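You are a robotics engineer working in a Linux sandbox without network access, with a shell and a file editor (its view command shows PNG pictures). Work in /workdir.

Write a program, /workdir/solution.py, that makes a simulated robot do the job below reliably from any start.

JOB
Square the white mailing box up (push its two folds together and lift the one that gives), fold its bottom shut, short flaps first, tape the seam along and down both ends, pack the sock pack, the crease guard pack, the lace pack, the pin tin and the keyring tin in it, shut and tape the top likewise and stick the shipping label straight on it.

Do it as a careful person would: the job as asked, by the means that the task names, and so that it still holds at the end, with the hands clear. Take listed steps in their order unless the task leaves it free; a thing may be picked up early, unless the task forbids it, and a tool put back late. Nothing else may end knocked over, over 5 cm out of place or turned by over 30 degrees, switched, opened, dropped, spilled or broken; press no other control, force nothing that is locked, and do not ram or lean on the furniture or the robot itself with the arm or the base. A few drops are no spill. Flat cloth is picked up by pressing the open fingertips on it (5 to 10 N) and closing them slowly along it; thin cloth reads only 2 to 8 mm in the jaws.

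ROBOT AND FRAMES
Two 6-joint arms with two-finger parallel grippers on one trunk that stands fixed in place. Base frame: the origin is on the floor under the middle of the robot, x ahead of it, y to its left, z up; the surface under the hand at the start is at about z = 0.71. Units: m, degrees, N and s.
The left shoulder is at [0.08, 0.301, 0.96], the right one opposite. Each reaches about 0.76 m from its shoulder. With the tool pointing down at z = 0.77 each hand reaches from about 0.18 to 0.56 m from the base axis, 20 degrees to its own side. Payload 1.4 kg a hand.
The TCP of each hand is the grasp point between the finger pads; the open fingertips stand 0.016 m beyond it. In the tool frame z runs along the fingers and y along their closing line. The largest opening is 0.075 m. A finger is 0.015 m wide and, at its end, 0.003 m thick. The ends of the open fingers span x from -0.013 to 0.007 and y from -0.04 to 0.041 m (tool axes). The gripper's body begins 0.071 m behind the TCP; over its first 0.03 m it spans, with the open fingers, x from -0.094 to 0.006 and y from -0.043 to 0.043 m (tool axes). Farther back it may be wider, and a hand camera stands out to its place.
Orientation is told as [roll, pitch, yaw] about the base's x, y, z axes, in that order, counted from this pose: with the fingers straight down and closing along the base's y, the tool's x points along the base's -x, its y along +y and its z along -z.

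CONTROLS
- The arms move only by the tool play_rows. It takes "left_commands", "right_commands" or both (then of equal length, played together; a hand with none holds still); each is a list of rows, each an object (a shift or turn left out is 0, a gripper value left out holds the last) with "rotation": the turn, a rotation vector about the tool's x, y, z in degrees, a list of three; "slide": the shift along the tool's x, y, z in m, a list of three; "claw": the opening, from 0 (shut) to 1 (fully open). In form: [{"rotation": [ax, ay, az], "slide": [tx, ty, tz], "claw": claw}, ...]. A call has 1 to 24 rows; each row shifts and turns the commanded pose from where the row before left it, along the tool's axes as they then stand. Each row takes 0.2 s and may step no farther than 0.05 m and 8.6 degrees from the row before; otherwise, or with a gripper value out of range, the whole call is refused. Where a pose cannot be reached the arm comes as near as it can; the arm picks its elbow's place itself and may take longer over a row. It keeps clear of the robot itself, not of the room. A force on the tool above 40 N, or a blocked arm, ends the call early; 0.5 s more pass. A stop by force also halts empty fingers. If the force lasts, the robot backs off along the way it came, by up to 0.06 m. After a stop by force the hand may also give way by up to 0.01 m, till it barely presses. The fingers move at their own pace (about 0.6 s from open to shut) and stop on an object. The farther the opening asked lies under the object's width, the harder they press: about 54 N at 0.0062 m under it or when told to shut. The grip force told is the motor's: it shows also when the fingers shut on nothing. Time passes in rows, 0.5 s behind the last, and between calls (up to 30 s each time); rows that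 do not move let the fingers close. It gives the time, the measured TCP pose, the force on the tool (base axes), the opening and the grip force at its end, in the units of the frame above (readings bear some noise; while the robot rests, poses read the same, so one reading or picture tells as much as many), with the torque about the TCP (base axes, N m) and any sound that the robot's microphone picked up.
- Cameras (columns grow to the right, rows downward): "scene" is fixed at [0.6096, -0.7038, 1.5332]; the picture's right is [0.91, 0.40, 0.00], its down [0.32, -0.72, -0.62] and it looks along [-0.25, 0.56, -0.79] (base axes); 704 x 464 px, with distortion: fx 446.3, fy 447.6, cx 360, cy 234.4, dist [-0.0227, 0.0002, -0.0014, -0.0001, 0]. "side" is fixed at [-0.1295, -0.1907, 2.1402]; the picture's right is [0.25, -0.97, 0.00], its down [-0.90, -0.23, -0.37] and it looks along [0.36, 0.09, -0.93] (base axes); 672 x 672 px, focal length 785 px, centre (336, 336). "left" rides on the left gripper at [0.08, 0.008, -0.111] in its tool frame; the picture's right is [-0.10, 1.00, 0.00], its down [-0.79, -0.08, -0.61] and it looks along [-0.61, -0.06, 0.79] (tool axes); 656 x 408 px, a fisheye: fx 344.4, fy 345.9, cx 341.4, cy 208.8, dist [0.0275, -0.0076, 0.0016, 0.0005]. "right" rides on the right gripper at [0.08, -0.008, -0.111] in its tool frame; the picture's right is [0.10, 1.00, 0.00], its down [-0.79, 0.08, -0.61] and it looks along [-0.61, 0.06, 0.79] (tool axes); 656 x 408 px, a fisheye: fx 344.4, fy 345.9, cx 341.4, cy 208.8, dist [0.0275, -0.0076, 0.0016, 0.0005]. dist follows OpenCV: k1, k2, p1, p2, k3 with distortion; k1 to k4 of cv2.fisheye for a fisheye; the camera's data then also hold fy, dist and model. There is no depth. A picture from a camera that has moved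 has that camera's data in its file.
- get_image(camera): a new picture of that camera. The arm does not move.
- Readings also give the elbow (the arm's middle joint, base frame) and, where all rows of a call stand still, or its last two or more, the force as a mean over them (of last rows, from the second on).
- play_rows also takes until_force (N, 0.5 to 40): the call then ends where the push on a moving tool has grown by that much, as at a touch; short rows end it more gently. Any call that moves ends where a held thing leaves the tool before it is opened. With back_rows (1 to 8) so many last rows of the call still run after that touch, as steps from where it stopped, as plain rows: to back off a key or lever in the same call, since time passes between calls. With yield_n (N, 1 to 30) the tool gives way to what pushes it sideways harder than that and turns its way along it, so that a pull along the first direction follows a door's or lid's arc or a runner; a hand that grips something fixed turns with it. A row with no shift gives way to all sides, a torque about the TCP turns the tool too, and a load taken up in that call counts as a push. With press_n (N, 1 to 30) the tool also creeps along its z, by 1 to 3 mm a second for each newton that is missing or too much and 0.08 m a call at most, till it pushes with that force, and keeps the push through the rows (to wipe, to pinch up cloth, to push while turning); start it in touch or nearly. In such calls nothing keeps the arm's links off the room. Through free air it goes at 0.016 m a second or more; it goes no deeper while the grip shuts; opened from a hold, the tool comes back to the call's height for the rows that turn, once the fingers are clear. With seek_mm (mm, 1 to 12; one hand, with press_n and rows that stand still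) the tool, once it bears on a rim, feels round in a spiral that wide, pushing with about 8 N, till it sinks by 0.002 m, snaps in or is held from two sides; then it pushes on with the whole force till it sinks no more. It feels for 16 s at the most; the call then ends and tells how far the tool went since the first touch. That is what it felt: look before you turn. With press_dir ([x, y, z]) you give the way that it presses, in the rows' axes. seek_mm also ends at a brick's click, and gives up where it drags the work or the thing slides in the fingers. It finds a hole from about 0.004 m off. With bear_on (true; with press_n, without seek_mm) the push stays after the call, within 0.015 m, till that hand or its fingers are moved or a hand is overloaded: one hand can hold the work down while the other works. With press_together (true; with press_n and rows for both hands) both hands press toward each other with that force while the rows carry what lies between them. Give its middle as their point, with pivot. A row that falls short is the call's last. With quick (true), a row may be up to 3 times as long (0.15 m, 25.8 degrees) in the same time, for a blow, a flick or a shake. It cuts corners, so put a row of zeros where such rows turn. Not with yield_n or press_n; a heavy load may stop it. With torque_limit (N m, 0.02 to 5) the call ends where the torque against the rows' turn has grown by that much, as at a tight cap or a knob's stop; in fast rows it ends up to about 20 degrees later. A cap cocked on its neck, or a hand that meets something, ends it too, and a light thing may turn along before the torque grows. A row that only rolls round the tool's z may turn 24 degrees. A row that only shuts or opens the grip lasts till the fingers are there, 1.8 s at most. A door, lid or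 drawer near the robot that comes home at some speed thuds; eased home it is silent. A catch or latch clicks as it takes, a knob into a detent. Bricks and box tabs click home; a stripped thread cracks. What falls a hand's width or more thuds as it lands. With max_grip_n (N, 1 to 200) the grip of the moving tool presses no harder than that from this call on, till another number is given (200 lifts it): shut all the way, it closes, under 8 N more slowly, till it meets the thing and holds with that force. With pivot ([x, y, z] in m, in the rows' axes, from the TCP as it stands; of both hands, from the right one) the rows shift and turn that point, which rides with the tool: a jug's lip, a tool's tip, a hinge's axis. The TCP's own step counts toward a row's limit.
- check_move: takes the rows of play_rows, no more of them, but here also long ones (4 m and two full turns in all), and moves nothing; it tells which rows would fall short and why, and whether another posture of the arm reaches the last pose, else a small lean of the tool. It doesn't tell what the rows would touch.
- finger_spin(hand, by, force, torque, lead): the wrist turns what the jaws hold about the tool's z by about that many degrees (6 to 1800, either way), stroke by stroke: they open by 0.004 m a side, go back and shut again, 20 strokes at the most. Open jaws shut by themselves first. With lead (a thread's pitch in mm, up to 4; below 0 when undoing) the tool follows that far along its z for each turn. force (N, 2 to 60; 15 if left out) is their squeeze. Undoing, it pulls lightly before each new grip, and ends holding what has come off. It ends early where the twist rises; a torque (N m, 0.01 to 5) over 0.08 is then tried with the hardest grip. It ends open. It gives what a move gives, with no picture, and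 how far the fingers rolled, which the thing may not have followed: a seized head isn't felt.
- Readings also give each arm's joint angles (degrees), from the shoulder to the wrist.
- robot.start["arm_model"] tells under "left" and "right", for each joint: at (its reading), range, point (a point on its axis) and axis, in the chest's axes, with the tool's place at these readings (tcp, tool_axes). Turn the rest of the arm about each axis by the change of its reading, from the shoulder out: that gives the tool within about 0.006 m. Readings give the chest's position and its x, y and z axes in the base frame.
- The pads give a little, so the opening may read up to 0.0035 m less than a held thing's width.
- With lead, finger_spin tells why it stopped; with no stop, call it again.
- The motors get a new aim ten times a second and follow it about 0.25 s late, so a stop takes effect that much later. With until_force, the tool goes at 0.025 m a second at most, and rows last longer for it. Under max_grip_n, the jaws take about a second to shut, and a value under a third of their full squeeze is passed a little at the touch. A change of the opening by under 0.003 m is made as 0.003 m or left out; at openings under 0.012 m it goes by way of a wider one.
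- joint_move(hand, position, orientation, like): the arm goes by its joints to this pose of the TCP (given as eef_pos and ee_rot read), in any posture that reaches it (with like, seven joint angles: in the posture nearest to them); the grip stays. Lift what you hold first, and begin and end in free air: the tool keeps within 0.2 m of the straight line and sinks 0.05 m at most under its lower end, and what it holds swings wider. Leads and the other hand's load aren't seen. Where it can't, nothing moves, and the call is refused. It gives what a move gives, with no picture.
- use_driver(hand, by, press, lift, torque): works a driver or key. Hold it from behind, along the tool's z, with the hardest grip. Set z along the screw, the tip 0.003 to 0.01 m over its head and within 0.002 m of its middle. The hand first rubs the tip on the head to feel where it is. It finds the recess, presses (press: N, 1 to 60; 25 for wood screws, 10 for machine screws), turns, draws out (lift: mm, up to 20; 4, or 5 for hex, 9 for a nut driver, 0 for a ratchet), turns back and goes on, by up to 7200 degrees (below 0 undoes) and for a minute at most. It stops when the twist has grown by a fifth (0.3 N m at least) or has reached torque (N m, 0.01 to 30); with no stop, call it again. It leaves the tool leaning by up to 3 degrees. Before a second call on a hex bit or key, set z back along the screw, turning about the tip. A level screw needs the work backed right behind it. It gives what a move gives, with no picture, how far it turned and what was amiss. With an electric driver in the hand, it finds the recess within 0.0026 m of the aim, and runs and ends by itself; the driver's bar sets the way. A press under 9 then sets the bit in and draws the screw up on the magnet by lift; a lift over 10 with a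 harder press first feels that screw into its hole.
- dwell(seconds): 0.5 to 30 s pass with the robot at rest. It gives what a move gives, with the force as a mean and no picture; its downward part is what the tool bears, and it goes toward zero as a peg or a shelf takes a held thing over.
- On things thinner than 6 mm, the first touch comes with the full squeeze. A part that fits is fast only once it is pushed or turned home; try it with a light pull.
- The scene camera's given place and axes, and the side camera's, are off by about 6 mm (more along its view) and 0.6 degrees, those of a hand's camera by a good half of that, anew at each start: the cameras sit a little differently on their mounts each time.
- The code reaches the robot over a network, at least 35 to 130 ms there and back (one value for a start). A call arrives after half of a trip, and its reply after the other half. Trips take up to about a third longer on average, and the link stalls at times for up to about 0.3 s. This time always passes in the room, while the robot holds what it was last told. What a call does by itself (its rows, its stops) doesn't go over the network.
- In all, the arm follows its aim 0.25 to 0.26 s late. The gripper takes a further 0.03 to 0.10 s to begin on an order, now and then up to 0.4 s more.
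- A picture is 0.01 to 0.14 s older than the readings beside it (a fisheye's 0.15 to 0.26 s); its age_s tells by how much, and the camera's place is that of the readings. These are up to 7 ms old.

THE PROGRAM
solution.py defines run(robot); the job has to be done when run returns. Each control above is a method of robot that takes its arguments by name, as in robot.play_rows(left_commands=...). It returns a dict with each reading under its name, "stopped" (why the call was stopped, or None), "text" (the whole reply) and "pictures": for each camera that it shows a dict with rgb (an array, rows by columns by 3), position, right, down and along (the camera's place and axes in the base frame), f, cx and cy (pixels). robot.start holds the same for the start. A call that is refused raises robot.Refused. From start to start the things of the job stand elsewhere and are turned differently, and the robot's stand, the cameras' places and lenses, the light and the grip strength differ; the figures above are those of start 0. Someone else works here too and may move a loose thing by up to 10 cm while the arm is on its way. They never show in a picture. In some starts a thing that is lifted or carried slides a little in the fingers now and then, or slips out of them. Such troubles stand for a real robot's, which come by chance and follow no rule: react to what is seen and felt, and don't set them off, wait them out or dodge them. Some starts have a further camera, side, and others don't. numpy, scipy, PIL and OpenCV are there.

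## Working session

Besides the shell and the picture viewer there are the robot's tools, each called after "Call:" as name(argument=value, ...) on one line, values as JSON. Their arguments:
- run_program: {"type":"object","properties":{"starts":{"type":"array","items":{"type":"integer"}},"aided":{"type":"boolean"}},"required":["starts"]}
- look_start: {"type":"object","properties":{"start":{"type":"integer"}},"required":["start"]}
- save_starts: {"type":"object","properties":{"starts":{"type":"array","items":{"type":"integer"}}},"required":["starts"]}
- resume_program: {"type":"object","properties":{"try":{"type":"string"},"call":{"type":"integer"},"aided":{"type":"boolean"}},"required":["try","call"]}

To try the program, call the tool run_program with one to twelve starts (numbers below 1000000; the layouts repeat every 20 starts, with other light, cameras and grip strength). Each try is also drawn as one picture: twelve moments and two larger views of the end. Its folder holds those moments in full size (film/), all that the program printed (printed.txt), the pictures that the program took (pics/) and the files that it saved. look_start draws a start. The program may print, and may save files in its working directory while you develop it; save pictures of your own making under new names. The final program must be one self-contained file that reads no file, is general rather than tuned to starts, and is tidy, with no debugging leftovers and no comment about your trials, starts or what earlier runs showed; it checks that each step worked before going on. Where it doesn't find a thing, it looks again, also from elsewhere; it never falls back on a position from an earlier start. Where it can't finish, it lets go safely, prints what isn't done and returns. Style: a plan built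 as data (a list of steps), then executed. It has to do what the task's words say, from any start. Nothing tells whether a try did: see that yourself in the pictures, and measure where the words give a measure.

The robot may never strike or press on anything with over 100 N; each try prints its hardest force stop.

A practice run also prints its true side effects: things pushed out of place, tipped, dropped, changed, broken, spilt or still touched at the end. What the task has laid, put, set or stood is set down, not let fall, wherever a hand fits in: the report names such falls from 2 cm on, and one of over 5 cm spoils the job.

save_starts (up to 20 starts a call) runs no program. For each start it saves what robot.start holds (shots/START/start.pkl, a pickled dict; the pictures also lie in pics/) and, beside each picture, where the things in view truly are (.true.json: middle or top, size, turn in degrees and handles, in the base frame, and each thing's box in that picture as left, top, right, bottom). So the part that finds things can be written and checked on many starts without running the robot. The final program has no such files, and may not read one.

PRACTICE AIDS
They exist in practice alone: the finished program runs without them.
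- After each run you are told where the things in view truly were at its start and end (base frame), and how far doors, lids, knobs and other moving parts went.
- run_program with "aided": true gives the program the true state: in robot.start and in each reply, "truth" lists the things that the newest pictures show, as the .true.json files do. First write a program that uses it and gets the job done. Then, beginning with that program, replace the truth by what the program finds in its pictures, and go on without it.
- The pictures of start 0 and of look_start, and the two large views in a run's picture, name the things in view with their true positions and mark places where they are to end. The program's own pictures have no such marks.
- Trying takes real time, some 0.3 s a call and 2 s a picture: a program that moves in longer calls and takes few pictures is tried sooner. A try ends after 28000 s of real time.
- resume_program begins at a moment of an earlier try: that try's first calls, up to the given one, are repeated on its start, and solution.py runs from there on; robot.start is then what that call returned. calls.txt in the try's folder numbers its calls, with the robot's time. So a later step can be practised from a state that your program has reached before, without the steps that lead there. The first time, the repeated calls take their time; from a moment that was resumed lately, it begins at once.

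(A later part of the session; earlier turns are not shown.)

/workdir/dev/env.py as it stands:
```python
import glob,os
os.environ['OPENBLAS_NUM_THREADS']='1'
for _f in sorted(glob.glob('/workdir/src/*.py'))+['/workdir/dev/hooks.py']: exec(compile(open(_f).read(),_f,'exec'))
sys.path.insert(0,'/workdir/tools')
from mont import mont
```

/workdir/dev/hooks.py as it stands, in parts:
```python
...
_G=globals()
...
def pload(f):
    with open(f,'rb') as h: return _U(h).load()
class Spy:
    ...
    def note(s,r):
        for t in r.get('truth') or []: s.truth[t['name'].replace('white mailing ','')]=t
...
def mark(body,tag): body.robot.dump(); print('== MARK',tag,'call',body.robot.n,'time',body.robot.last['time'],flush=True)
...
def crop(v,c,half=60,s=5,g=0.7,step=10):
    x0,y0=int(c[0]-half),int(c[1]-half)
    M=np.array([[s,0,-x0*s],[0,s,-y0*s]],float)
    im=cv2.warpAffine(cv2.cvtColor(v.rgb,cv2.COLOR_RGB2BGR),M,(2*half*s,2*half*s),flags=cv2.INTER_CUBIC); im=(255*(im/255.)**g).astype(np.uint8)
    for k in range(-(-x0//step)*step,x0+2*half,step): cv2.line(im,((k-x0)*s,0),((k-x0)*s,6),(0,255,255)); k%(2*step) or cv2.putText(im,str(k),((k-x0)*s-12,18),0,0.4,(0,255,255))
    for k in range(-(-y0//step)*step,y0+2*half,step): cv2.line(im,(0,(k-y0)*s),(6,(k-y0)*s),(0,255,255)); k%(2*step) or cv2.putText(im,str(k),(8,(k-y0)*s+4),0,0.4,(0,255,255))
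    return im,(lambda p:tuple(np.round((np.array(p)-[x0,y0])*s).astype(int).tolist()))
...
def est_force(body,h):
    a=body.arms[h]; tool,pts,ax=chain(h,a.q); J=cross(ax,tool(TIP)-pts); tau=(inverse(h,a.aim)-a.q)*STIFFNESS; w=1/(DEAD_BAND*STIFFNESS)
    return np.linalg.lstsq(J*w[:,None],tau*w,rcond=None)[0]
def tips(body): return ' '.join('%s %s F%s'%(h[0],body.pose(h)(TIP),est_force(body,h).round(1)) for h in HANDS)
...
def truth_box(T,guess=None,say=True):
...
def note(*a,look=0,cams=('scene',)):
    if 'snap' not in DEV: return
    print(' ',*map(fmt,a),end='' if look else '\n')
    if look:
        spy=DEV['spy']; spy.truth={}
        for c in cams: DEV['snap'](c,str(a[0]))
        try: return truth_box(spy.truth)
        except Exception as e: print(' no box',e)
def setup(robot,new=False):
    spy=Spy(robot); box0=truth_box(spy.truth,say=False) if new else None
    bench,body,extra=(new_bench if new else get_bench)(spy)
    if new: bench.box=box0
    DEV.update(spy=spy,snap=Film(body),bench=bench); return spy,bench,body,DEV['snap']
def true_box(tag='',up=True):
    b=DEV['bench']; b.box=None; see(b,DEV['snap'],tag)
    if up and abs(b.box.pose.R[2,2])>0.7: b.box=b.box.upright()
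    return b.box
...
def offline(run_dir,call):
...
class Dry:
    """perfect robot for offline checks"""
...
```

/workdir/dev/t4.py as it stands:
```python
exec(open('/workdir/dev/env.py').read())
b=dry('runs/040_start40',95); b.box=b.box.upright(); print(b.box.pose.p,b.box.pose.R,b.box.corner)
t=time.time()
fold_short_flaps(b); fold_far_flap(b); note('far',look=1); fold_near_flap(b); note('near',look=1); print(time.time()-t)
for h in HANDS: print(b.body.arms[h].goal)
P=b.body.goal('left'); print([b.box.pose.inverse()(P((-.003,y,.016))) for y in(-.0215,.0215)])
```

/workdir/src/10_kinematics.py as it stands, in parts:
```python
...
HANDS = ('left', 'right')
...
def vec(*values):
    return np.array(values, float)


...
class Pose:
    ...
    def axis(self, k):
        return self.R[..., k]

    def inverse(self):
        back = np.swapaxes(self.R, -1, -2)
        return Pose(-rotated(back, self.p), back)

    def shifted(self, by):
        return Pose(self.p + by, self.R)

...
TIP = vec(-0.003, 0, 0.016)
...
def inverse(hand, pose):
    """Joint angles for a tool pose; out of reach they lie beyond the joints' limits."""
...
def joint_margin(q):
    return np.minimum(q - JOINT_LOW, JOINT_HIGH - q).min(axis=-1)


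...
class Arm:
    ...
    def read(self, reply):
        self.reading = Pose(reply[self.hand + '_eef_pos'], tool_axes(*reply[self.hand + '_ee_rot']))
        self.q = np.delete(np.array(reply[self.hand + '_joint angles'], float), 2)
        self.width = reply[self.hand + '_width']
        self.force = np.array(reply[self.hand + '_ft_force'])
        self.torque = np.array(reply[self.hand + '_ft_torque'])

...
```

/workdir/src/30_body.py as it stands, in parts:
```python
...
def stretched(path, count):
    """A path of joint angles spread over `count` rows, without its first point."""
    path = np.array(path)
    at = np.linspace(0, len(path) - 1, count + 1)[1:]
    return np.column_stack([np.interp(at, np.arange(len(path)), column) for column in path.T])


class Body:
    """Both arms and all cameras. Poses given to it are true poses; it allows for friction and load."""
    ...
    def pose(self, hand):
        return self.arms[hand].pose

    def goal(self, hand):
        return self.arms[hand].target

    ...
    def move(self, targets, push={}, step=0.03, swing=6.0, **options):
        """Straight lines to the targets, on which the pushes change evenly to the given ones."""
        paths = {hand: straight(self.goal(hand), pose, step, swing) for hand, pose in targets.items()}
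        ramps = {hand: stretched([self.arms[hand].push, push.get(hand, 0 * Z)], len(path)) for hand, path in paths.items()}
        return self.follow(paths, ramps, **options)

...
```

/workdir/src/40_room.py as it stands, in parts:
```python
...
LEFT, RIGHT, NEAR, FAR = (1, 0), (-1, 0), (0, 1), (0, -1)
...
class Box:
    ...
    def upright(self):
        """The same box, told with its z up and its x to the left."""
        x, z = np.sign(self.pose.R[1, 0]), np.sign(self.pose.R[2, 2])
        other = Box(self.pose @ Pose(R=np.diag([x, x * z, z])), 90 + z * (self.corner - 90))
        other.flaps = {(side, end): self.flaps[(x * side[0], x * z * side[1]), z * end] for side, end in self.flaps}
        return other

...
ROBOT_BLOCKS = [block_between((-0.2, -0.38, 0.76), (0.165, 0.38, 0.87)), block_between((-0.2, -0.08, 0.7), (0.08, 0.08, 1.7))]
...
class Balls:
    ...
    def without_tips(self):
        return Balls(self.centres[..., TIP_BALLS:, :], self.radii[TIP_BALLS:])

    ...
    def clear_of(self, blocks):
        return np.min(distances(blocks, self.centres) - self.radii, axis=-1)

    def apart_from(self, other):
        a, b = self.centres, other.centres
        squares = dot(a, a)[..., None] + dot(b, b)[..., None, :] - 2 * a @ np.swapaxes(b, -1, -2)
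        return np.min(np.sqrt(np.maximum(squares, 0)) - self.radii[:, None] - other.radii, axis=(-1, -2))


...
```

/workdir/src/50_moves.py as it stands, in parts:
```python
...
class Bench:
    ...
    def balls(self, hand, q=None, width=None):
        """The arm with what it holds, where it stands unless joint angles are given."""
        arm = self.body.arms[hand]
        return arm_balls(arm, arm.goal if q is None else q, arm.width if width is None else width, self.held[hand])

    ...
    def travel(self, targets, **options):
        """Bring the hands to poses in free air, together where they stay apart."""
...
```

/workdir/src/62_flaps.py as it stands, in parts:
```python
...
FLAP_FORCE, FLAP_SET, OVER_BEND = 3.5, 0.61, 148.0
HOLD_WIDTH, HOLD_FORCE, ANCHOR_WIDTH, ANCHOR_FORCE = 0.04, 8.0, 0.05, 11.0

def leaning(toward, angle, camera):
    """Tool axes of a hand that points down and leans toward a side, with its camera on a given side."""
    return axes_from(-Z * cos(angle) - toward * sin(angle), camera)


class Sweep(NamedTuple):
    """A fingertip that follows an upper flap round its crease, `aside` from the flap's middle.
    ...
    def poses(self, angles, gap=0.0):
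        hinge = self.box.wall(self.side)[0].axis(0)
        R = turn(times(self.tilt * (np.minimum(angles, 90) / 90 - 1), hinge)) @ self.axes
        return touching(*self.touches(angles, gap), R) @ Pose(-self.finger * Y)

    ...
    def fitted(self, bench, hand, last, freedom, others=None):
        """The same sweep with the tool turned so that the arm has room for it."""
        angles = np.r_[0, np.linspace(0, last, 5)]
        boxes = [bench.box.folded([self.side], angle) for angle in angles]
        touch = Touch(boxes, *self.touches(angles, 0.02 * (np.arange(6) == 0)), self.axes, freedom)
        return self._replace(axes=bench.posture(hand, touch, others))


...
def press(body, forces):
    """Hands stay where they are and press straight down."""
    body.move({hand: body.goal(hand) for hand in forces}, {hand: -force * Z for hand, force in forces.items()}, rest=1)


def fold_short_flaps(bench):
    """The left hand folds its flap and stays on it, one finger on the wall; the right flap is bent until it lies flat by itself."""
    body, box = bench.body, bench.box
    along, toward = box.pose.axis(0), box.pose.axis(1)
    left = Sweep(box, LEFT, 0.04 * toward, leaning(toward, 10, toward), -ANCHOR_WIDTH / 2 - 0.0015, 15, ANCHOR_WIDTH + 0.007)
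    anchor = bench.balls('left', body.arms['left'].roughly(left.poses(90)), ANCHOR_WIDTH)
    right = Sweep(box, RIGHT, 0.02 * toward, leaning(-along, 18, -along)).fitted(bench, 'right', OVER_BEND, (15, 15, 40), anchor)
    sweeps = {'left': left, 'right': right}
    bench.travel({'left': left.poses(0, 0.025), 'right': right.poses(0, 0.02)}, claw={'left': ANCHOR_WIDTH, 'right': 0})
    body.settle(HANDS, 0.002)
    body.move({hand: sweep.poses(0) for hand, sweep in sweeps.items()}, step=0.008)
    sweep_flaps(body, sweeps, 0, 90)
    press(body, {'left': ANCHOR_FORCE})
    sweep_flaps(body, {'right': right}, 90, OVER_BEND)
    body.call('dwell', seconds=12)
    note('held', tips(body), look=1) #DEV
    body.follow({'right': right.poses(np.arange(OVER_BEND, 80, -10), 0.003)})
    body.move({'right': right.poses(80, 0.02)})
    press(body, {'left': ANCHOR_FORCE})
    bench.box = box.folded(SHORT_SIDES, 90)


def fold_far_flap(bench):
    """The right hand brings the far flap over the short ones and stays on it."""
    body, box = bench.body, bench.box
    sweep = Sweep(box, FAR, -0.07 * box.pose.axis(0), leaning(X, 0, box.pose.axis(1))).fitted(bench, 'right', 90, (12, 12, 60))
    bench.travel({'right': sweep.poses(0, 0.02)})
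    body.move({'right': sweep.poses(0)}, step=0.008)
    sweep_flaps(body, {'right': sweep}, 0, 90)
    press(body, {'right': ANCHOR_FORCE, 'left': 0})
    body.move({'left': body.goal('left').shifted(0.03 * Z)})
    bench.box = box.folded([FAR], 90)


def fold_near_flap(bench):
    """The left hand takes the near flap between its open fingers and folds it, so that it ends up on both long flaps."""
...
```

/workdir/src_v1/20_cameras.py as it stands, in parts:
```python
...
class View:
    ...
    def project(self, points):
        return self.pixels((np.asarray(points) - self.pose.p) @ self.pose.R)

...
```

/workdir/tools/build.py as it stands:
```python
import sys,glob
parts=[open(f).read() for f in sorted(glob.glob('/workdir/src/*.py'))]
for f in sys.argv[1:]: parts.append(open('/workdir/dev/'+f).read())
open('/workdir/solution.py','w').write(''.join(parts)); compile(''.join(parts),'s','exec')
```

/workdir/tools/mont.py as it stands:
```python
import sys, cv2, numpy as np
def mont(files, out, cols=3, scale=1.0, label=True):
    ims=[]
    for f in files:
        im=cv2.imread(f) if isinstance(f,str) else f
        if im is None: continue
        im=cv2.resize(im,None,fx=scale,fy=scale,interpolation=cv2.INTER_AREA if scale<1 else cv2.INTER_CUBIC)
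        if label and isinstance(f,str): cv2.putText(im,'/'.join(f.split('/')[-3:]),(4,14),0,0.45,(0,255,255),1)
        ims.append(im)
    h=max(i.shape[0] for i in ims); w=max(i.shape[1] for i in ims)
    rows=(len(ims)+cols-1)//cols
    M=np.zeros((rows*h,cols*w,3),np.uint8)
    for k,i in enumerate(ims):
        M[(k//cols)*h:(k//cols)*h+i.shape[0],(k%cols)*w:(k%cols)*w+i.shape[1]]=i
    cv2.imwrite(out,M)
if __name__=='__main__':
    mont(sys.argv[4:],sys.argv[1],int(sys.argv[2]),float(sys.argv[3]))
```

Call:
resume_program(try="040_start40", call=95, aided=true)

```text
start 40: the program ran to its end; ended at 237 s after 35 calls; force stops 0; side effects: prize carton is still touched; prize carton left bottom is still touched; prize carton back bottom is still touched; picture: runs/045_start40/film.png
truly, at the start (base frame, m): white mailing box middle [0.335, 0.035, 0.712], turned -90.0 degrees; sock pack middle [0.445, 0.37, 0.735], turned -90.0 degrees; white mailing box inside top [0.29, 0.035, 0.798], turned -90.0 degrees; crease guard pack middle [0.35, 0.375, 0.733], turned -90.0 degrees; lace pack middle [0.26, 0.38, 0.729], turned -90.0 degrees; pin tin middle [0.405, 0.25, 0.729], turned -90.0 degrees; keyring tin middle [0.29, 0.255, 0.727], turned -90.0 degrees; shipping label middle [0.37, -0.512, 0.791], turned -90.0 degrees; white mailing box front bottom flap middle [0.241, 0.035, 0.712], turned to 0.0 degrees (shut 90.0, open 0.0); white mailing box left bottom flap middle [0.245, 0.07, 0.719], turned to 0.0 degrees (shut 90.0, open 0.0); white mailing box left wall middle [0.335, 0.07, 0.719], turned to 2.0 degrees (shut 90.0, open 0.0); white mailing box back bottom flap middle [0.241, -0.135, 0.722], turned to 0.0 degrees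 (shut 90.0, open 0.0); white mailing box back wall middle [0.335, -0.135, 0.722], turned to 178.0 degrees (shut 90.0, open 0.0); white mailing box right bottom flap middle [0.245, -0.17, 0.715], turned to -0.0 degrees (shut 90.0, open 0.0); white mailing box right wall middle [0.335, -0.17, 0.715], turned to 2.0 degrees (shut 90.0, open 0.0); white mailing box front top flap middle [0.429, 0.035, 0.712], turned to 0.0 degrees (shut 90.0, open 0.0)
truly, at the end (base frame, m): white mailing box middle [0.204, -0.005, 0.846], turned -111.0 degrees; sock pack middle [0.445, 0.37, 0.735], turned -90.0 degrees; white mailing box inside top [0.285, -0.035, 0.891], turned -111.0 degrees; crease guard pack middle [0.35, 0.375, 0.733], turned -90.0 degrees; lace pack middle [0.26, 0.38, 0.729], turned -90.0 degrees; pin tin middle [0.405, 0.25, 0.729], turned -90.0 degrees; keyring tin middle [0.29, 0.255, 0.727], turned -90.0 degrees; shipping label middle [0.37, -0.512, 0.791], turned -90.0 degrees; white mailing box left bottom flap middle [0.312, 0.04, 0.91], turned to 67.6 degrees (shut 90.0, open 0.0); white mailing box back bottom flap middle [0.357, -0.068, 0.94], turned to 10.4 degrees (shut 90.0, open 0.0); white mailing box back wall middle [0.364, -0.071, 0.846], turned to 91.8 degrees (shut 90.0, open 0.0); white mailing box left wall middle [0.327, 0.076, 0.846], turned to 88.2 degrees (shut 90.0, open 0.0); white mailing box right bottom flap middle [0.257, -0.112, 0.89], turned to 94.6 degrees (shut 90.0, open 0.0); white mailing box right wall middle [0.241, -0.152, 0.846], turned to 88.2 degrees (shut 90.0, open 0.0); white mailing box front bottom flap middle [0.204, -0.005, 0.94], turned to -0.0 degrees (shut 90.0, open 0.0); white mailing box back top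 flap middle [0.364, -0.07, 0.753], turned to 0.9 degrees (shut 90.0, open 0.0)
truly, parts that move: white mailing box front bottom flap turns from 90 (shut) to 0 (open) degrees: 0 at the start, 0 to 0 on the way, -0 at the end; white mailing box left bottom flap turns from 90 (shut) to 0 (open) degrees: 0 at the start, 0 to 96.7 on the way, 67.6 at the end; white mailing box left wall turns from 90 (shut) to 0 (open) degrees: 2 at the start, 2 to 92.1 on the way, 88.2 at the end; white mailing box back bottom flap turns from 90 (shut) to 0 (open) degrees: 0 at the start, 0 to 15.3 on the way, 10.4 at the end; white mailing box back wall turns from 90 (shut) to 0 (open) degrees: 178 at the start, 87.9 to 178 on the way, 91.8 at the end; white mailing box right bottom flap turns from 90 (shut) to 0 (open) degrees: -0 at the start, -0 to 155.3 on the way, 94.6 at the end; white mailing box right wall turns from 90 (shut) to 0 (open) degrees: 2 at the start, 2 to 92.1 on the way, 88.2 at the end; white mailing box front top flap turns from 90 (shut) to 0 (open) degrees: 0 at the start, 0 to 0.6 on the way, 0.6 at the end
== RESUMED 99
  free   box [ 0.339 -0.03   0.846] u [ 0.04  1.   -0.  ] w [ 0. -0. -1.] yaw 87.8 corner 89.6 fit mm 0.3/4 B:0,-0,0,0 T:0,0,0,0
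  posture right [-3. -8. -2. -1.] 0.862
  swept left 90 [1.295 2.663 1.892]   box [ 0.339 -0.031  0.846] u [ 0.04  1.   -0.  ] w [-0. -0. -1.] yaw 87.9 corner 89.1 fit mm 1.0/9 B:88,89,0,0 T:0,-0,0,0
  swept right 90 [ 1.379 -7.41   0.606]   box [ 0.339 -0.031  0.846] u [ 0.04  1.   -0.  ] w [-0. -0. -1.] yaw 87.9 corner 89.1 fit mm 1.0/9 B:88,89,0,0 T:0,-0,0,0
  swept right 148 [-0.371 -6.505 -2.526]   box [ 0.339 -0.031  0.846] u [0.04 1.   0.  ] w [-0.  0. -1.] yaw 88.0 corner 89.1 fit mm 1.0/10 B:94,154,0,0 T:0,-0,1,0
  held l [0.304 0.067 0.893] F[-0.4  2.3 -9.6] r [ 0.314 -0.114  0.839] F[-0.1 -1.9 -2.8]   box [ 0.339 -0.031  0.846] u [ 0.03  1.   -0.  ] w [-0.  0. -1.] yaw 88.0 corner 89.2 fit mm 0.9/10 B:94,155,0,0 T:0,-0,1,0
  short   box [ 0.339 -0.03   0.847] u [ 0.03  1.   -0.  ] w [-0. -0. -1.] yaw 88.0 corner 89.2 fit mm 0.6/9 B:95,95,0,0 T:0,0,0,0
== MARK short call 118 time 208.2
  posture right [-9. -6. 33. -1.] 0.8932
  swept right 90 [12.143 -9.086  1.698]   box [ 0.291 -0.04   0.846] u [ 0.33  0.94 -0.  ] w [ 0. -0. -1.] yaw 70.7 corner 87.9 fit mm 0.7/9 B:94,95,0,15 T:0,0,0,0
  far   box [ 0.28  -0.039  0.846] u [ 0.31  0.95 -0.  ] w [ 0. -0. -1.] yaw 72.2 corner 92.3 fit mm 0.7/10 B:69,95,0,12 T:0,-0,0,-1
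== MARK far call 126 time 224.5
  swept left 90 [-6.335 -6.077  8.28 ]   box [ 0.284 -0.038  0.846] u [0.35 0.94 0.  ] w [ 0.  0. -1.] yaw 69.4 corner 91.8 fit mm 0.6/10 B:68,95,-0,10 T:0,0,0,1
  near l [0.336 0.043 0.909] F[  1.4   0.  -10.5] r [ 0.363 -0.12   0.881] F[-2.5  2.1 -2.4]   box [ 0.284 -0.038  0.846] u [0.35 0.94 0.  ] w [ 0.  0. -1.] yaw 69.4 corner 91.8 fit mm 0.8/10 B:68,95,-0,10 T:0,0,0,1
== MARK near call 134 time 236.6
```

```bash
cd /workdir; python3 - <<'E'
exec(open('/workdir/dev/env.py').read())
V=pload('runs/045_start40/views.pkl'); print([(i,v.name,v.tag) for i,v in enumerate(V)])
ims=[]
for i in (2,5,6,7):
    v=V[i]; c=v.project(vec(.33,-.03,.93)); ims.append(crop(v,c,110,2,0.8,20)[0])
mont(ims,'/workdir/view/a.png',2,1)
E
```

```text
[(0, 'scene', 'free'), (1, 'side', 'free'), (2, 'scene', 'swept'), (3, 'scene', 'swept'), (4, 'scene', 'swept'), (5, 'scene', 'held'), (6, 'scene', 'short'), (7, 'scene', 'swept'), (8, 'scene', 'far'), (9, 'scene', 'swept'), (10, 'scene', 'near'), (11, 'left', 'near'), (12, 'right', 'near')]
```

View /workdir/view/a.png

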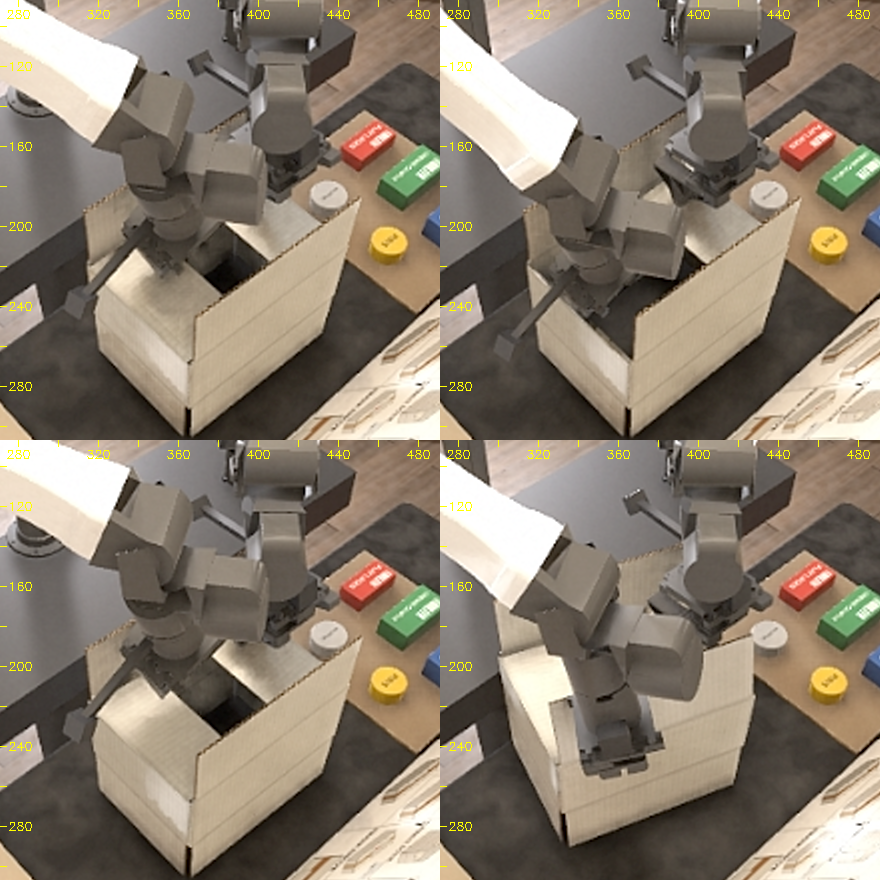

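```bash
cd /workdir; python3 - <<'E'
p='/workdir/src/62_flaps.py'; s=open(p).read()
s=s.replace("0.04, 8.0, 0.05, 11.0","0.04, 8.0, 0.05, 16.0")
s=s.replace("""    sweep = Sweep(box, FAR, -0.07 * box.pose.axis(0), leaning(X, 0, box.pose.axis(1))).fitted(bench, 'right', 90, (12, 12, 60))
    bench.travel({'right': sweep.poses(0, 0.02)})
    body.move({'right': sweep.poses(0)}, step=0.008)
""","""    along, toward = box.pose.axis(0), box.pose.axis(1)
    sweep = Sweep(box, FAR, -0.035 * along, leaning(-along, 13, toward - 0.4 * along), tilt=-40)
    bench.travel({'right': sweep.poses(0, 0.035)})
    body.move({'right': sweep.poses(0, 0.015)}, step=0.008)
""")
open(p,'w').write(s)
E
cat > dev/x17.py <<'E'
def run(robot):
    spy,bench,body,snap=setup(robot); true_box('free')
    fold_far_flap(bench); note('far',look=1); mark(body,'far')
    fold_near_flap(bench); note('near',tips(body),look=1,cams=('scene','left','right')); mark(body,'near')
E
python3 dev/t4.py && python3 tools/build.py hooks.py x17.py; grep -n "208.2" runs/045_start40/calls.txt
```

```text
[ 0.338 -0.03   0.846] [[ 0.038 -0.999 -0.001]
 [ 0.999  0.038 -0.   ]
 [ 0.    -0.001  1.   ]] 90.4
  posture right [-3. -8. -2. -1.] 0.8583 
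  swept left 90 [0.375 0.618 0.209] | t 9 margins 32 30 apart 0.020
  swept right 90 [ 0.55  -0.465  0.413] | t 9 margins 32 30 apart 0.020
  swept right 148 [-0.544  0.928  0.368] | t 13 margins 31 42 apart 0.056
  held l [0.303 0.063 0.897] F[ -0.4   3.3 -17.3] r [ 0.315 -0.105  0.844] F[-0.1 -3.9 -3.6] | t 25 margins 31 42 apart 0.056
  swept right 90 [-0.5    0.682  0.164] | t 37 margins 31 27 apart 0.040
  far | t 39 margins 25 27 apart 0.037
  swept left 90 [-0.665 -0.5    0.208] | t 48 margins 30 27 apart 0.013
  near | t 48 margins 30 27 apart 0.012
3.1619937419891357
[ 40.594  20.722  93.175  57.02   77.904 -48.23 ]
[30.713 26.416 87.008 59.722 77.211 10.805]
[array([0.079, 0.021, 0.055]), array([ 0.079, -0.022,  0.055])]
113:113 208.2 s play_rows
```

```bash
cd /workdir; cat >> dev/hooks.py <<'E'
def dry(run_dir,call,quiet=False):
    b=offline(run_dir,call); d=Dry(b); W=d.worst={}
    def n(*a,look=0,cams=0):
        if not quiet:
            print(' ',*map(fmt,a),('| t %.0f '%d.t+' '.join('%s %.0f'%kv for kv in W.items())) if look else '')
            if look: W.clear()
    play=_G.setdefault('_play',Body.play)
    def p(s,goals,claw=None,**kw):
        count=max(len(x) for x in goals.values()); B={}
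        def low(k,v): W[k]=min(W.get(k,999),float(np.min(v)))
        for h,a in s.arms.items():
            q=stretched([a.state,*goals.get(h,[a.state])],count)[:,:6]; B[h]=b.balls(h,q)
            if h in goals: low('j'+h[0],joint_margin(q)); low('room'+h[0],1000*B[h].without_tips().clear_of(ROBOT_BLOCKS+b.fixtures))
        low('apart',1000*B['left'].apart_from(B['right'])); return play(s,goals,claw,**kw)
    Body.play=p; _G['note']=n; _G['contacts']=lambda *a:0; return b
E
python3 dev/t4.py && python3 tools/build.py hooks.py x17.py
```

```text
[ 0.338 -0.03   0.846] [[ 0.038 -0.999 -0.001]
 [ 0.999  0.038 -0.   ]
 [ 0.    -0.001  1.   ]] 90.4
  posture right [-3. -8. -2. -1.] 0.8583 
  swept left 90 [0.375 0.618 0.209] | t 9 jl 14 rooml 96 jr 12 roomr 123 apart 20
  swept right 90 [ 0.55  -0.465  0.413] | t 9 
  swept right 148 [-0.544  0.928  0.368] | t 13 jl 31 rooml 96 apart 19 jr 30 roomr 123
  held l [0.303 0.063 0.897] F[ -0.4   3.3 -17.3] r [ 0.315 -0.105  0.844] F[-0.1 -3.9 -3.6] | t 25 
  swept right 90 [-0.5    0.682  0.164] | t 37 jr 13 roomr 117 apart 14 jl 31 rooml 96
  far | t 39 jl 25 rooml 96 jr 27 roomr 128 apart 37
  swept left 90 [-0.665 -0.5    0.208] | t 48 jl 19 rooml 50 apart 13 jr 27 roomr 128
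  near | t 48 jl 30 rooml 105 jr 27 roomr 128 apart 12
3.337110996246338
[ 40.594  20.722  93.175  57.02   77.904 -48.23 ]
[30.713 26.416 87.008 59.722 77.211 10.805]
[array([0.079, 0.021, 0.055]), array([ 0.079, -0.022,  0.055])]
```

Call:
resume_program(try="045_start40", call=113, aided=true)

```text
start 40: the program ran to its end; ended at 236 s after 17 calls; force stops 0; side effects: prize carton left bottom is still touched; prize carton back bottom is still touched; picture: runs/046_start40/film.png
truly, at the start (base frame, m): white mailing box middle [0.335, 0.035, 0.712], turned -90.0 degrees; sock pack middle [0.445, 0.37, 0.735], turned -90.0 degrees; white mailing box inside top [0.29, 0.035, 0.798], turned -90.0 degrees; crease guard pack middle [0.35, 0.375, 0.733], turned -90.0 degrees; lace pack middle [0.26, 0.38, 0.729], turned -90.0 degrees; pin tin middle [0.405, 0.25, 0.729], turned -90.0 degrees; keyring tin middle [0.29, 0.255, 0.727], turned -90.0 degrees; shipping label middle [0.37, -0.512, 0.791], turned -90.0 degrees; white mailing box front bottom flap middle [0.241, 0.035, 0.712], turned to 0.0 degrees (shut 90.0, open 0.0); white mailing box left bottom flap middle [0.245, 0.07, 0.719], turned to 0.0 degrees (shut 90.0, open 0.0); white mailing box left wall middle [0.335, 0.07, 0.719], turned to 2.0 degrees (shut 90.0, open 0.0); white mailing box back bottom flap middle [0.241, -0.135, 0.722], turned to 0.0 degrees (shut 90.0, open 0.0); white mailing box back wall middle [0.335, -0.135, 0.722], turned to 178.0 degrees (shut 90.0, open 0.0); white mailing box right bottom flap middle [0.245, -0.17, 0.715], turned to -0.0 degrees (shut 90.0, open 0.0); white mailing box right wall middle [0.335, -0.17, 0.715], turned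 to 2.0 degrees (shut 90.0, open 0.0); white mailing box front top flap middle [0.429, 0.035, 0.712], turned to 0.0 degrees (shut 90.0, open 0.0)
truly, at the end (base frame, m): white mailing box middle [0.207, -0.008, 0.846], turned -107.0 degrees; sock pack middle [0.445, 0.37, 0.735], turned -90.0 degrees; white mailing box inside top [0.29, -0.033, 0.891], turned -107.0 degrees; crease guard pack middle [0.35, 0.375, 0.733], turned -90.0 degrees; lace pack middle [0.26, 0.38, 0.729], turned -90.0 degrees; pin tin middle [0.405, 0.25, 0.729], turned -90.0 degrees; keyring tin middle [0.29, 0.255, 0.727], turned -90.0 degrees; shipping label middle [0.37, -0.512, 0.791], turned -90.0 degrees; white mailing box left bottom flap middle [0.313, 0.043, 0.904], turned to 75.8 degrees (shut 90.0, open 0.0); white mailing box back bottom flap middle [0.366, -0.057, 0.94], turned to 10.4 degrees (shut 90.0, open 0.0); white mailing box back wall middle [0.373, -0.059, 0.846], turned to 90.3 degrees (shut 90.0, open 0.0); white mailing box left wall middle [0.326, 0.083, 0.846], turned to 89.7 degrees (shut 90.0, open 0.0); white mailing box right bottom flap middle [0.267, -0.109, 0.89], turned to 94.6 degrees (shut 90.0, open 0.0); white mailing box front bottom flap middle [0.207, -0.007, 0.94], turned to -0.7 degrees (shut 90.0, open 0.0); white mailing box right wall middle [0.255, -0.15, 0.846], turned to 89.7 degrees (shut 90.0, open 0.0); white mailing box back top flap middle [0.375, -0.06, 0.753], turned to -3.0 degrees (shut 90.0, open 0.0)
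truly, parts that move: white mailing box front bottom flap turns from 90 (shut) to 0 (open) degrees: 0 at the start, -0.7 to 0 on the way, -0.7 at the end; white mailing box left bottom flap turns from 90 (shut) to 0 (open) degrees: 0 at the start, 0 to 96.7 on the way, 75.8 at the end; white mailing box left wall turns from 90 (shut) to 0 (open) degrees: 2 at the start, 2 to 92.1 on the way, 89.7 at the end; white mailing box back bottom flap turns from 90 (shut) to 0 (open) degrees: 0 at the start, 0 to 11.3 on the way, 10.4 at the end; white mailing box back wall turns from 90 (shut) to 0 (open) degrees: 178 at the start, 87.9 to 178 on the way, 90.3 at the end; white mailing box right bottom flap turns from 90 (shut) to 0 (open) degrees: -0 at the start, -0 to 155.3 on the way, 94.6 at the end; white mailing box right wall turns from 90 (shut) to 0 (open) degrees: 2 at the start, 2 to 92.1 on the way, 89.7 at the end; white mailing box front top flap turns from 90 (shut) to 0 (open) degrees: 0 at the start, 0 to 0.6 on the way, 0.6 at the end
== RESUMED 118
  free   box [ 0.339 -0.03   0.846] u [0.03 1.   0.  ] w [-0.  0. -1.] yaw 88.1 corner 89.2 fit mm 0.9/9 B:94,95,0,0 T:0,0,0,0
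  swept right 90 [18.046 -5.268  0.783]   box [ 0.29  -0.037  0.846] u [0.29 0.96 0.  ] w [ 0.01 -0.   -1.  ] yaw 72.9 corner 87.9 fit mm 0.6/9 B:94,95,0,11 T:0,0,0,0
  far   box [ 0.291 -0.035  0.846] u [ 0.29  0.96 -0.  ] w [ 0. -0. -1.] yaw 73.0 corner 89.4 fit mm 0.4/9 B:81,95,0,11 T:0,0,0,-3
== MARK far call 127 time 222.9
  swept left 90 [-8.956 -4.709  8.019]   box [ 0.287 -0.033  0.846] u [ 0.29  0.96 -0.  ] w [ 0. -0. -1.] yaw 73.1 corner 89.9 fit mm 0.5/9 B:78,95,-1,10 T:0,0,0,-5
  near l [0.331 0.044 0.904] F[ 1.5  0.3 -8.5] r [ 0.377 -0.069  0.9  ] F[-2.1  1.6 -8.8]   box [ 0.29  -0.033  0.846] u [ 0.29  0.96 -0.  ] w [ 0. -0. -1.] yaw 73.0 corner 90.3 fit mm 0.6/9 B:76,95,-1,10 T:0,0,0,-3
== MARK near call 135 time 235.2
```

```bash
cd /workdir; python3 - <<'E'
exec(open('/workdir/dev/env.py').read())
V=pload('runs/046_start40/views.pkl'); print([(i,v.name,v.tag) for i,v in enumerate(V)])
for i in (0,2):
    v=V[i]; b=truth_box(v.truth).upright()
    for h in HANDS:
        P=b.pose.inverse()@v.hands[h]; print(h,P(TIP),P.R[:,2],P.R[:,1])
ims=[]
for i in (1,2):
    v=V[i]; c=v.project(vec(.33,-.03,.93)); ims.append(crop(v,c,110,2,0.8,20)[0])
mont(ims,'/workdir/view/a.png',2,1)
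E
ls runs/046_start40/film
```

```text
[(0, 'scene', 'free'), (1, 'side', 'free'), (2, 'scene', 'swept'), (3, 'scene', 'far'), (4, 'scene', 'swept'), (5, 'scene', 'near'), (6, 'left', 'near'), (7, 'right', 'near')]
   box [ 0.339 -0.03   0.847] u [ 0.03  1.   -0.  ] w [-0. -0. -1.] yaw 88.1 corner 89.2 fit mm 0.7/9 B:95,95,0,0 T:0,0,0,0
left [0.096 0.039 0.046] [ 0.039 -0.182 -0.983] [ 0.999 -0.001  0.04 ]
right [-0.06   0.022  0.082] [ 0.362  0.138 -0.922] [-0.09   0.99   0.113]
   box [ 0.29  -0.037  0.846] u [0.29 0.96 0.  ] w [ 0.01 -0.   -1.  ] yaw 72.9 corner 87.9 fit mm 0.6/9 B:94,95,0,11 T:0,0,0,0
left [0.099 0.032 0.046] [ 0.061 -0.101 -0.993] [0.968 0.248 0.034]
right [-0.007 -0.093  0.054] [ 0.218 -0.006 -0.976] [0.781 0.6   0.172]
00_173s.png
01_183s.png
02_204s.png
03_204s.png
04_208s.png
05_220s.png
06_221s.png
07_223s.png
08_234s.png
09_234s.png
10_235s.png
11_236s.png
```

View /workdir/view/a.png

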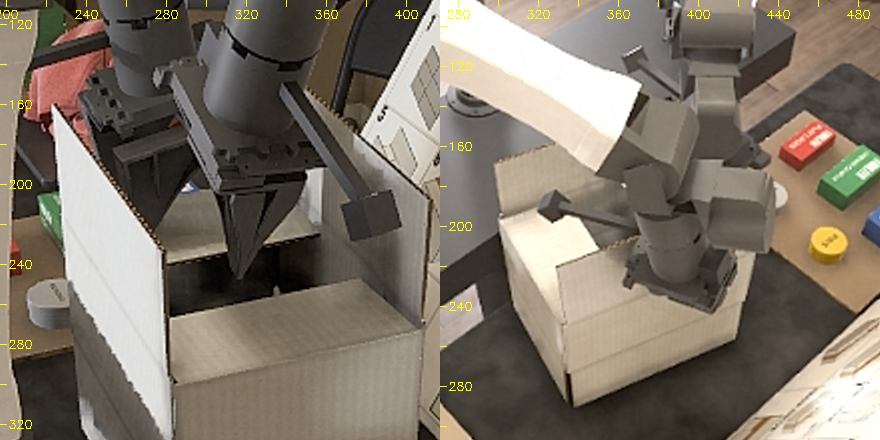

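```bash
cd /workdir; cat > dev/x18.py <<'E'
def run(robot):
    spy,bench,body,snap=setup(robot); box=true_box('free')
    along, toward = box.pose.axis(0), box.pose.axis(1)
    sweep = Sweep(box, FAR, -0.035 * along, leaning(-along, 13, toward - 0.4 * along), tilt=-40)
    press(body,{'left':16})
    bench.travel({'right': sweep.poses(0, 0.035)}); note('a',tips(body),look=1)
    body.move({'right': sweep.poses(0, 0.015)}, step=0.008); note('b',tips(body),look=1)
    for a in (0,6,12,18,26,36):
        body.move({'right':sweep.poses(a)},rest=1); note(a,tips(body),look=1,cams=('side',))
E
python3 tools/build.py hooks.py x18.py
```

```text
(no output)
```

Call:
resume_program(try="045_start40", call=113, aided=true)

```text
start 40: the program ran to its end; ended at 224 s after 19 calls; force stops 0; side effects: prize carton left is still touched; prize carton left bottom is still touched; prize carton back bottom is still touched; picture: runs/047_start40/film.png
truly, at the start (base frame, m): white mailing box middle [0.335, 0.035, 0.712], turned -90.0 degrees; sock pack middle [0.445, 0.37, 0.735], turned -90.0 degrees; white mailing box inside top [0.29, 0.035, 0.798], turned -90.0 degrees; crease guard pack middle [0.35, 0.375, 0.733], turned -90.0 degrees; lace pack middle [0.26, 0.38, 0.729], turned -90.0 degrees; pin tin middle [0.405, 0.25, 0.729], turned -90.0 degrees; keyring tin middle [0.29, 0.255, 0.727], turned -90.0 degrees; shipping label middle [0.37, -0.512, 0.791], turned -90.0 degrees; white mailing box front bottom flap middle [0.241, 0.035, 0.712], turned to 0.0 degrees (shut 90.0, open 0.0); white mailing box left bottom flap middle [0.245, 0.07, 0.719], turned to 0.0 degrees (shut 90.0, open 0.0); white mailing box left wall middle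 [0.335, 0.07, 0.719], turned to 2.0 degrees (shut 90.0, open 0.0); white mailing box back bottom flap middle [0.241, -0.135, 0.722], turned to 0.0 degrees (shut 90.0, open 0.0); white mailing box back wall middle [0.335, -0.135, 0.722], turned to 178.0 degrees (shut 90.0, open 0.0); white mailing box right bottom flap middle [0.245, -0.17, 0.715], turned to -0.0 degrees (shut 90.0, open 0.0); white mailing box right wall middle [0.335, -0.17, 0.715], turned to 2.0 degrees (shut 90.0, open 0.0); white mailing box front top flap middle [0.429, 0.035, 0.712], turned to 0.0 degrees (shut 90.0, open 0.0)
truly, at the end (base frame, m): white mailing box middle [0.237, -0.027, 0.846], turned -95.0 degrees; sock pack middle [0.445, 0.37, 0.735], turned -90.0 degrees; white mailing box inside top [0.323, -0.035, 0.891], turned -95.0 degrees; crease guard pack middle [0.35, 0.375, 0.733], turned -90.0 degrees; lace pack middle [0.26, 0.38, 0.729], turned -90.0 degrees; pin tin middle [0.405, 0.25, 0.729], turned -90.0 degrees; keyring tin middle [0.29, 0.255, 0.727], turned -90.0 degrees; shipping label middle [0.37, -0.512, 0.791], turned -90.0 degrees; white mailing box left bottom flap middle [0.332, 0.046, 0.89], turned to 94.5 degrees (shut 90.0, open 0.0); white mailing box back bottom flap middle [0.404, -0.036, 0.94], turned to 8.2 degrees (shut 90.0, open 0.0); white mailing box left wall middle [0.335, 0.089, 0.846], turned to 92.1 degrees (shut 90.0, open 0.0); white mailing box front bottom flap middle [0.237, -0.027, 0.94], turned to 0.0 degrees (shut 90.0, open 0.0); white mailing box right bottom flap middle [0.314, -0.11, 0.89], turned to 94.6 degrees (shut 90.0, open 0.0); white mailing box back wall middle [0.41, -0.037, 0.847], turned to 87.9 degrees (shut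 90.0, open 0.0); white mailing box left top flap middle [0.335, 0.089, 0.756], turned to 0.0 degrees (shut 90.0, open 0.0); white mailing box right wall middle [0.312, -0.153, 0.847], turned to 92.1 degrees (shut 90.0, open 0.0)
truly, parts that move: white mailing box front bottom flap turns from 90 (shut) to 0 (open) degrees: 0 at the start, 0 to 0 on the way, 0 at the end; white mailing box left bottom flap turns from 90 (shut) to 0 (open) degrees: 0 at the start, 0 to 95.2 on the way, 94.5 at the end; white mailing box left wall turns from 90 (shut) to 0 (open) degrees: 2 at the start, 2 to 92.1 on the way, 92.1 at the end; white mailing box back bottom flap turns from 90 (shut) to 0 (open) degrees: 0 at the start, 0 to 8.2 on the way, 8.2 at the end; white mailing box back wall turns from 90 (shut) to 0 (open) degrees: 178 at the start, 87.9 to 178 on the way, 87.9 at the end; white mailing box right bottom flap turns from 90 (shut) to 0 (open) degrees: -0 at the start, -0 to 94.6 on the way, 94.6 at the end; white mailing box right wall turns from 90 (shut) to 0 (open) degrees: 2 at the start, 2 to 92.1 on the way, 92.1 at the end; white mailing box front top flap turns from 90 (shut) to 0 (open) degrees: 0 at the start, 0 to 0.6 on the way, 0.6 at the end
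== RESUMED 118
  free   box [ 0.339 -0.03   0.846] u [0.03 1.   0.  ] w [-0.  0. -1.] yaw 88.1 corner 89.2 fit mm 0.9/9 B:94,95,0,0 T:0,0,0,0
  a l [0.304 0.066 0.893] F[ -0.3  -0.9 -14.9] r [ 0.47  -0.073  0.964] F[ 1.2  1.3 -1.6]   box [ 0.339 -0.031  0.846] u [0.03 1.   0.  ] w [ 0.  0. -1.] yaw 88.2 corner 89.2 fit mm 0.8/9 B:94,95,0,0 T:0,0,1,0
  b l [0.304 0.066 0.893] F[ -0.3  -0.9 -14.9] r [ 0.455 -0.073  0.964] F[-3.1 -0.1  3.8]   box [ 0.339 -0.031  0.846] u [0.03 1.   0.  ] w [ 0.  0. -1.] yaw 88.2 corner 89.2 fit mm 0.8/9 B:94,95,0,1 T:0,0,0,0
  0 l [0.304 0.066 0.893] F[ -0.3  -0.9 -14.9] r [ 0.443 -0.07   0.969] F[-3.  -0.1  2.7]   box [ 0.336 -0.03   0.846] u [0.06 1.   0.  ] w [ 0.  0. -1.] yaw 86.8 corner 87.9 fit mm 0.8/9 B:94,95,0,4 T:0,0,0,0
  6 l [0.303 0.066 0.893] F[ -0.2  -0.7 -14.8] r [ 0.437 -0.069  0.971] F[-2.7  0.4 -0.4]   box [ 0.336 -0.031  0.846] u [ 0.06  1.   -0.  ] w [ 0. -0. -1.] yaw 86.8 corner 87.9 fit mm 0.9/9 B:94,95,0,4 T:0,0,0,0
  12 l [0.302 0.066 0.893] F[ -0.1  -0.7 -14.7] r [ 0.432 -0.069  0.971] F[-2.4  0.5 -0.8]   box [ 0.334 -0.031  0.846] u [ 0.07  1.   -0.  ] w [ 0. -0. -1.] yaw 86.3 corner 87.9 fit mm 0.4/9 B:94,95,0,6 T:0,0,0,0
  18 l [0.3   0.066 0.893] F[  0.1  -0.8 -15.2] r [ 0.426 -0.069  0.971] F[-2.1  0.8 -1. ]   box [ 0.33  -0.031  0.847] u [ 0.07  1.   -0.  ] w [ 0. -0. -1.] yaw 85.9 corner 87.9 fit mm 0.7/9 B:94,95,0,6 T:0,0,0,0
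  26 l [0.298 0.066 0.893] F[  0.4  -0.6 -15.1] r [ 0.42  -0.069  0.97 ] F[-2.5  0.8 -1.3]   box [ 0.327 -0.031  0.846] u [ 0.08  1.   -0.  ] w [ 0. -0. -1.] yaw 85.3 corner 87.9 fit mm 0.6/9 B:94,95,0,7 T:0,0,0,0
  36 l [0.296 0.067 0.893] F[  0.6  -0.6 -15.3] r [ 0.413 -0.071  0.968] F[-3.2  1.3 -1.4]   box [ 0.324 -0.032  0.846] u [ 0.09  1.   -0.  ] w [ 0. -0. -1.] yaw 84.6 corner 87.9 fit mm 0.6/9 B:94,95,0,8 T:0,0,0,0
```

```bash
cd /workdir; cat > dev/x18.py <<'E'
def run(robot):
    spy,bench,body,snap=setup(robot); box=true_box('free')
    body.move({'right':body.goal('right').shifted(0.08*Z-0.05*Y)})
    P=body.goal('left')
    for F in (16,5):
        press(body,{'left':F})
        for d in (0.02*X,-0.02*X,0*X,0.025*Y,-0.025*Y,0*Y):
            body.move({'left':P.shifted(d)},{'left':-F*Z},step=0.006,rest=2); note(F,d,body.arms['left'].miss*1000,est_force(body,'left').round(1),look=1)
E
python3 tools/build.py hooks.py x18.py
```

```text
(no output)
```

Call:
resume_program(try="045_start40", call=113, aided=true)

```text
start 40: the program ran to its end; ended at 240 s after 29 calls; force stops 0; side effects: prize carton left is still touched; prize carton left bottom is still touched; picture: runs/048_start40/film.png
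truly, at the start (base frame, m): white mailing box middle [0.335, 0.035, 0.712], turned -90.0 degrees; sock pack middle [0.445, 0.37, 0.735], turned -90.0 degrees; white mailing box inside top [0.29, 0.035, 0.798], turned -90.0 degrees; crease guard pack middle [0.35, 0.375, 0.733], turned -90.0 degrees; lace pack middle [0.26, 0.38, 0.729], turned -90.0 degrees; pin tin middle [0.405, 0.25, 0.729], turned -90.0 degrees; keyring tin middle [0.29, 0.255, 0.727], turned -90.0 degrees; shipping label middle [0.37, -0.512, 0.791], turned -90.0 degrees; white mailing box front bottom flap middle [0.241, 0.035, 0.712], turned to 0.0 degrees (shut 90.0, open 0.0); white mailing box left bottom flap middle [0.245, 0.07, 0.719], turned to 0.0 degrees (shut 90.0, open 0.0); white mailing box left wall middle [0.335, 0.07, 0.719], turned to 2.0 degrees (shut 90.0, open 0.0); white mailing box back bottom flap middle [0.241, -0.135, 0.722], turned to 0.0 degrees (shut 90.0, open 0.0); white mailing box back wall middle [0.335, -0.135, 0.722], turned to 178.0 degrees (shut 90.0, open 0.0); white mailing box right bottom flap middle [0.245, -0.17, 0.715], turned to -0.0 degrees (shut 90.0, open 0.0); white mailing box right wall middle [0.335, -0.17, 0.715], turned to 2.0 degrees (shut 90.0, open 0.0); white mailing box front top flap middle [0.429, 0.035, 0.712], turned to 0.0 degrees (shut 90.0, open 0.0)
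truly, at the end (base frame, m): white mailing box middle [0.252, -0.04, 0.848], turned -92.0 degrees; sock pack middle [0.445, 0.37, 0.735], turned -90.0 degrees; white mailing box inside top [0.338, -0.043, 0.892], turned -92.0 degrees; crease guard pack middle [0.35, 0.375, 0.733], turned -90.0 degrees; lace pack middle [0.26, 0.38, 0.729], turned -90.0 degrees; pin tin middle [0.405, 0.25, 0.729], turned -90.0 degrees; keyring tin middle [0.29, 0.255, 0.727], turned -90.0 degrees; shipping label middle [0.37, -0.512, 0.791], turned -90.0 degrees; white mailing box left bottom flap middle [0.34, 0.032, 0.892], turned to 92.0 degrees (shut 90.0, open 0.0); white mailing box left wall middle [0.343, 0.075, 0.846], turned to 87.7 degrees (shut 90.0, open 0.0); white mailing box front bottom flap middle [0.252, -0.039, 0.942], turned to 0.0 degrees (shut 90.0, open 0.0); white mailing box right bottom flap middle [0.337, -0.125, 0.892], turned to 94.5 degrees (shut 90.0, open 0.0); white mailing box left top flap middle [0.343, 0.074, 0.756], turned to 0.0 degrees (shut 90.0, open 0.0); white mailing box back bottom flap middle [0.425, -0.053, 0.942], turned to 0.0 degrees (shut 90.0, open 0.0); white mailing box right wall middle [0.333, -0.169, 0.849], turned to 87.7 degrees (shut 90.0, open 0.0); white mailing box back wall middle [0.425, -0.054, 0.848], turned to 92.3 degrees (shut 90.0, open 0.0)
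truly, parts that move: white mailing box front bottom flap turns from 90 (shut) to 0 (open) degrees: 0 at the start, 0 to 0 on the way, 0 at the end; white mailing box left bottom flap turns from 90 (shut) to 0 (open) degrees: 0 at the start, 0 to 105.7 on the way, 92 at the end; white mailing box left wall turns from 90 (shut) to 0 (open) degrees: 2 at the start, 2 to 91.1 on the way, 87.7 at the end; white mailing box back bottom flap turns from 90 (shut) to 0 (open) degrees: 0 at the start, 0 to 0 on the way, 0 at the end; white mailing box back wall turns from 90 (shut) to 0 (open) degrees: 178 at the start, 88.9 to 178 on the way, 92.3 at the end; white mailing box right bottom flap turns from 90 (shut) to 0 (open) degrees: -0 at the start, -0 to 94.6 on the way, 94.5 at the end; white mailing box right wall turns from 90 (shut) to 0 (open) degrees: 2 at the start, 2 to 91.1 on the way, 87.7 at the end; white mailing box front top flap turns from 90 (shut) to 0 (open) degrees: 0 at the start, 0 to 0 on the way, 0 at the end
== RESUMED 118
  free   box [ 0.339 -0.03   0.846] u [0.03 1.   0.  ] w [-0.  0. -1.] yaw 88.1 corner 89.2 fit mm 0.9/9 B:94,95,0,0 T:0,0,0,0
  16 [0.02 0.   0.  ] [-17.332   6.528  -4.34 ] [  1.1   0.5 -12.9]   box [ 0.34  -0.028  0.848] u [ 0.04  1.   -0.02] w [ 0.   -0.02 -1.  ] yaw 87.9 corner 89.2 fit mm 0.6/9 B:96,95,0,0 T:0,0,0,0
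  16 [-0.02 -0.   -0.  ] [ 9.637  3.906 -3.503] [ -1.5  -0.9 -12.6]   box [ 0.329 -0.03   0.846] u [ 0.03  1.   -0.  ] w [ 0. -0. -1.] yaw 88.3 corner 89.2 fit mm 0.5/9 B:94,95,0,0 T:0,0,0,0
  16 [0. 0. 0.] [-5.782  3.818 -3.696] [  0.5   0.6 -12.7]   box [ 0.333 -0.03   0.846] u [ 0.03  1.   -0.  ] w [ 0. -0. -1.] yaw 88.4 corner 89.2 fit mm 0.6/9 B:95,95,0,0 T:0,0,0,0
  16 [0.    0.025 0.   ] [-6.458 10.108 -8.058] [ -0.4  -0.8 -10.4]   box [ 0.333 -0.004  0.865] u [ 0.03  0.98 -0.17] w [ 0.   -0.17 -0.98] yaw 88.4 corner 89.1 fit mm 0.5/9 B:106,94,0,0 T:0,0,0,0
  16 [-0.    -0.025 -0.   ] [-7.712 28.469 -6.137] [ -1.   -2.4 -13.5]   box [ 0.332 -0.03   0.846] u [0.03 1.   0.  ] w [ 0.  0. -1.] yaw 88.4 corner 89.1 fit mm 0.5/9 B:100,94,0,0 T:0,0,0,0
  16 [0. 0. 0.] [-6.804  9.684 -4.852] [  0.4  -0.5 -12.5]   box [ 0.332 -0.025  0.85 ] u [ 0.03  1.   -0.03] w [ 0.   -0.03 -1.  ] yaw 88.4 corner 89.1 fit mm 0.7/9 B:98,94,0,0 T:0,0,0,0
  5 [0.02 0.   0.  ] [-14.449   3.023  -3.588] [ 1.2  0.3 -1.8]   box [ 0.342 -0.032  0.846] u [0.04 1.   0.  ] w [ 0.  0. -1.] yaw 87.5 corner 88.9 fit mm 0.7/9 B:94,94,0,0 T:0,0,0,0
  5 [-0.02 -0.   -0.  ] [ 7.816  1.204 -1.234] [-1.4 -0.8 -3.3]   box [ 0.331 -0.036  0.849] u [0.04 1.   0.  ] w [ 0.04 -0.   -1.  ] yaw 87.6 corner 92.3 fit mm 0.8/9 B:92,94,0,0 T:0,0,0,0
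  5 [0. 0. 0.] [-3.377  0.734 -2.386] [-0.1  0.6 -1.9]   box [ 0.337 -0.036  0.846] u [0.04 1.   0.  ] w [ 0.  0. -1.] yaw 87.8 corner 92.3 fit mm 0.8/9 B:93,94,0,0 T:0,0,0,0
  5 [0.    0.025 0.   ] [-2.444 -9.737 -2.594] [ 0.3  1.7 -0.3]   box [ 0.337 -0.026  0.854] u [ 0.05  1.   -0.07] w [-0.   -0.07 -1.  ] yaw 87.3 corner 92.3 fit mm 0.5/9 B:94,94,0,0 T:0,0,0,0
  5 [-0.    -0.025 -0.   ] [-3.213 12.804 -3.626] [-0.7 -1.4 -3.3]   box [ 0.338 -0.049  0.846] u [0.04 1.   0.  ] w [-0.  0. -1.] yaw 87.6 corner 92.3 fit mm 0.9/9 B:95,94,0,0 T:0,0,0,0
  5 [0. 0. 0.] [-1.59  -8.401 -2.15 ] [ 0.6  1.5 -1.1]   box [ 0.338 -0.047  0.848] u [ 0.04  1.   -0.01] w [-0.   -0.01 -1.  ] yaw 87.7 corner 92.3 fit mm 0.6/9 B:92,94,0,0 T:0,0,0,0
```

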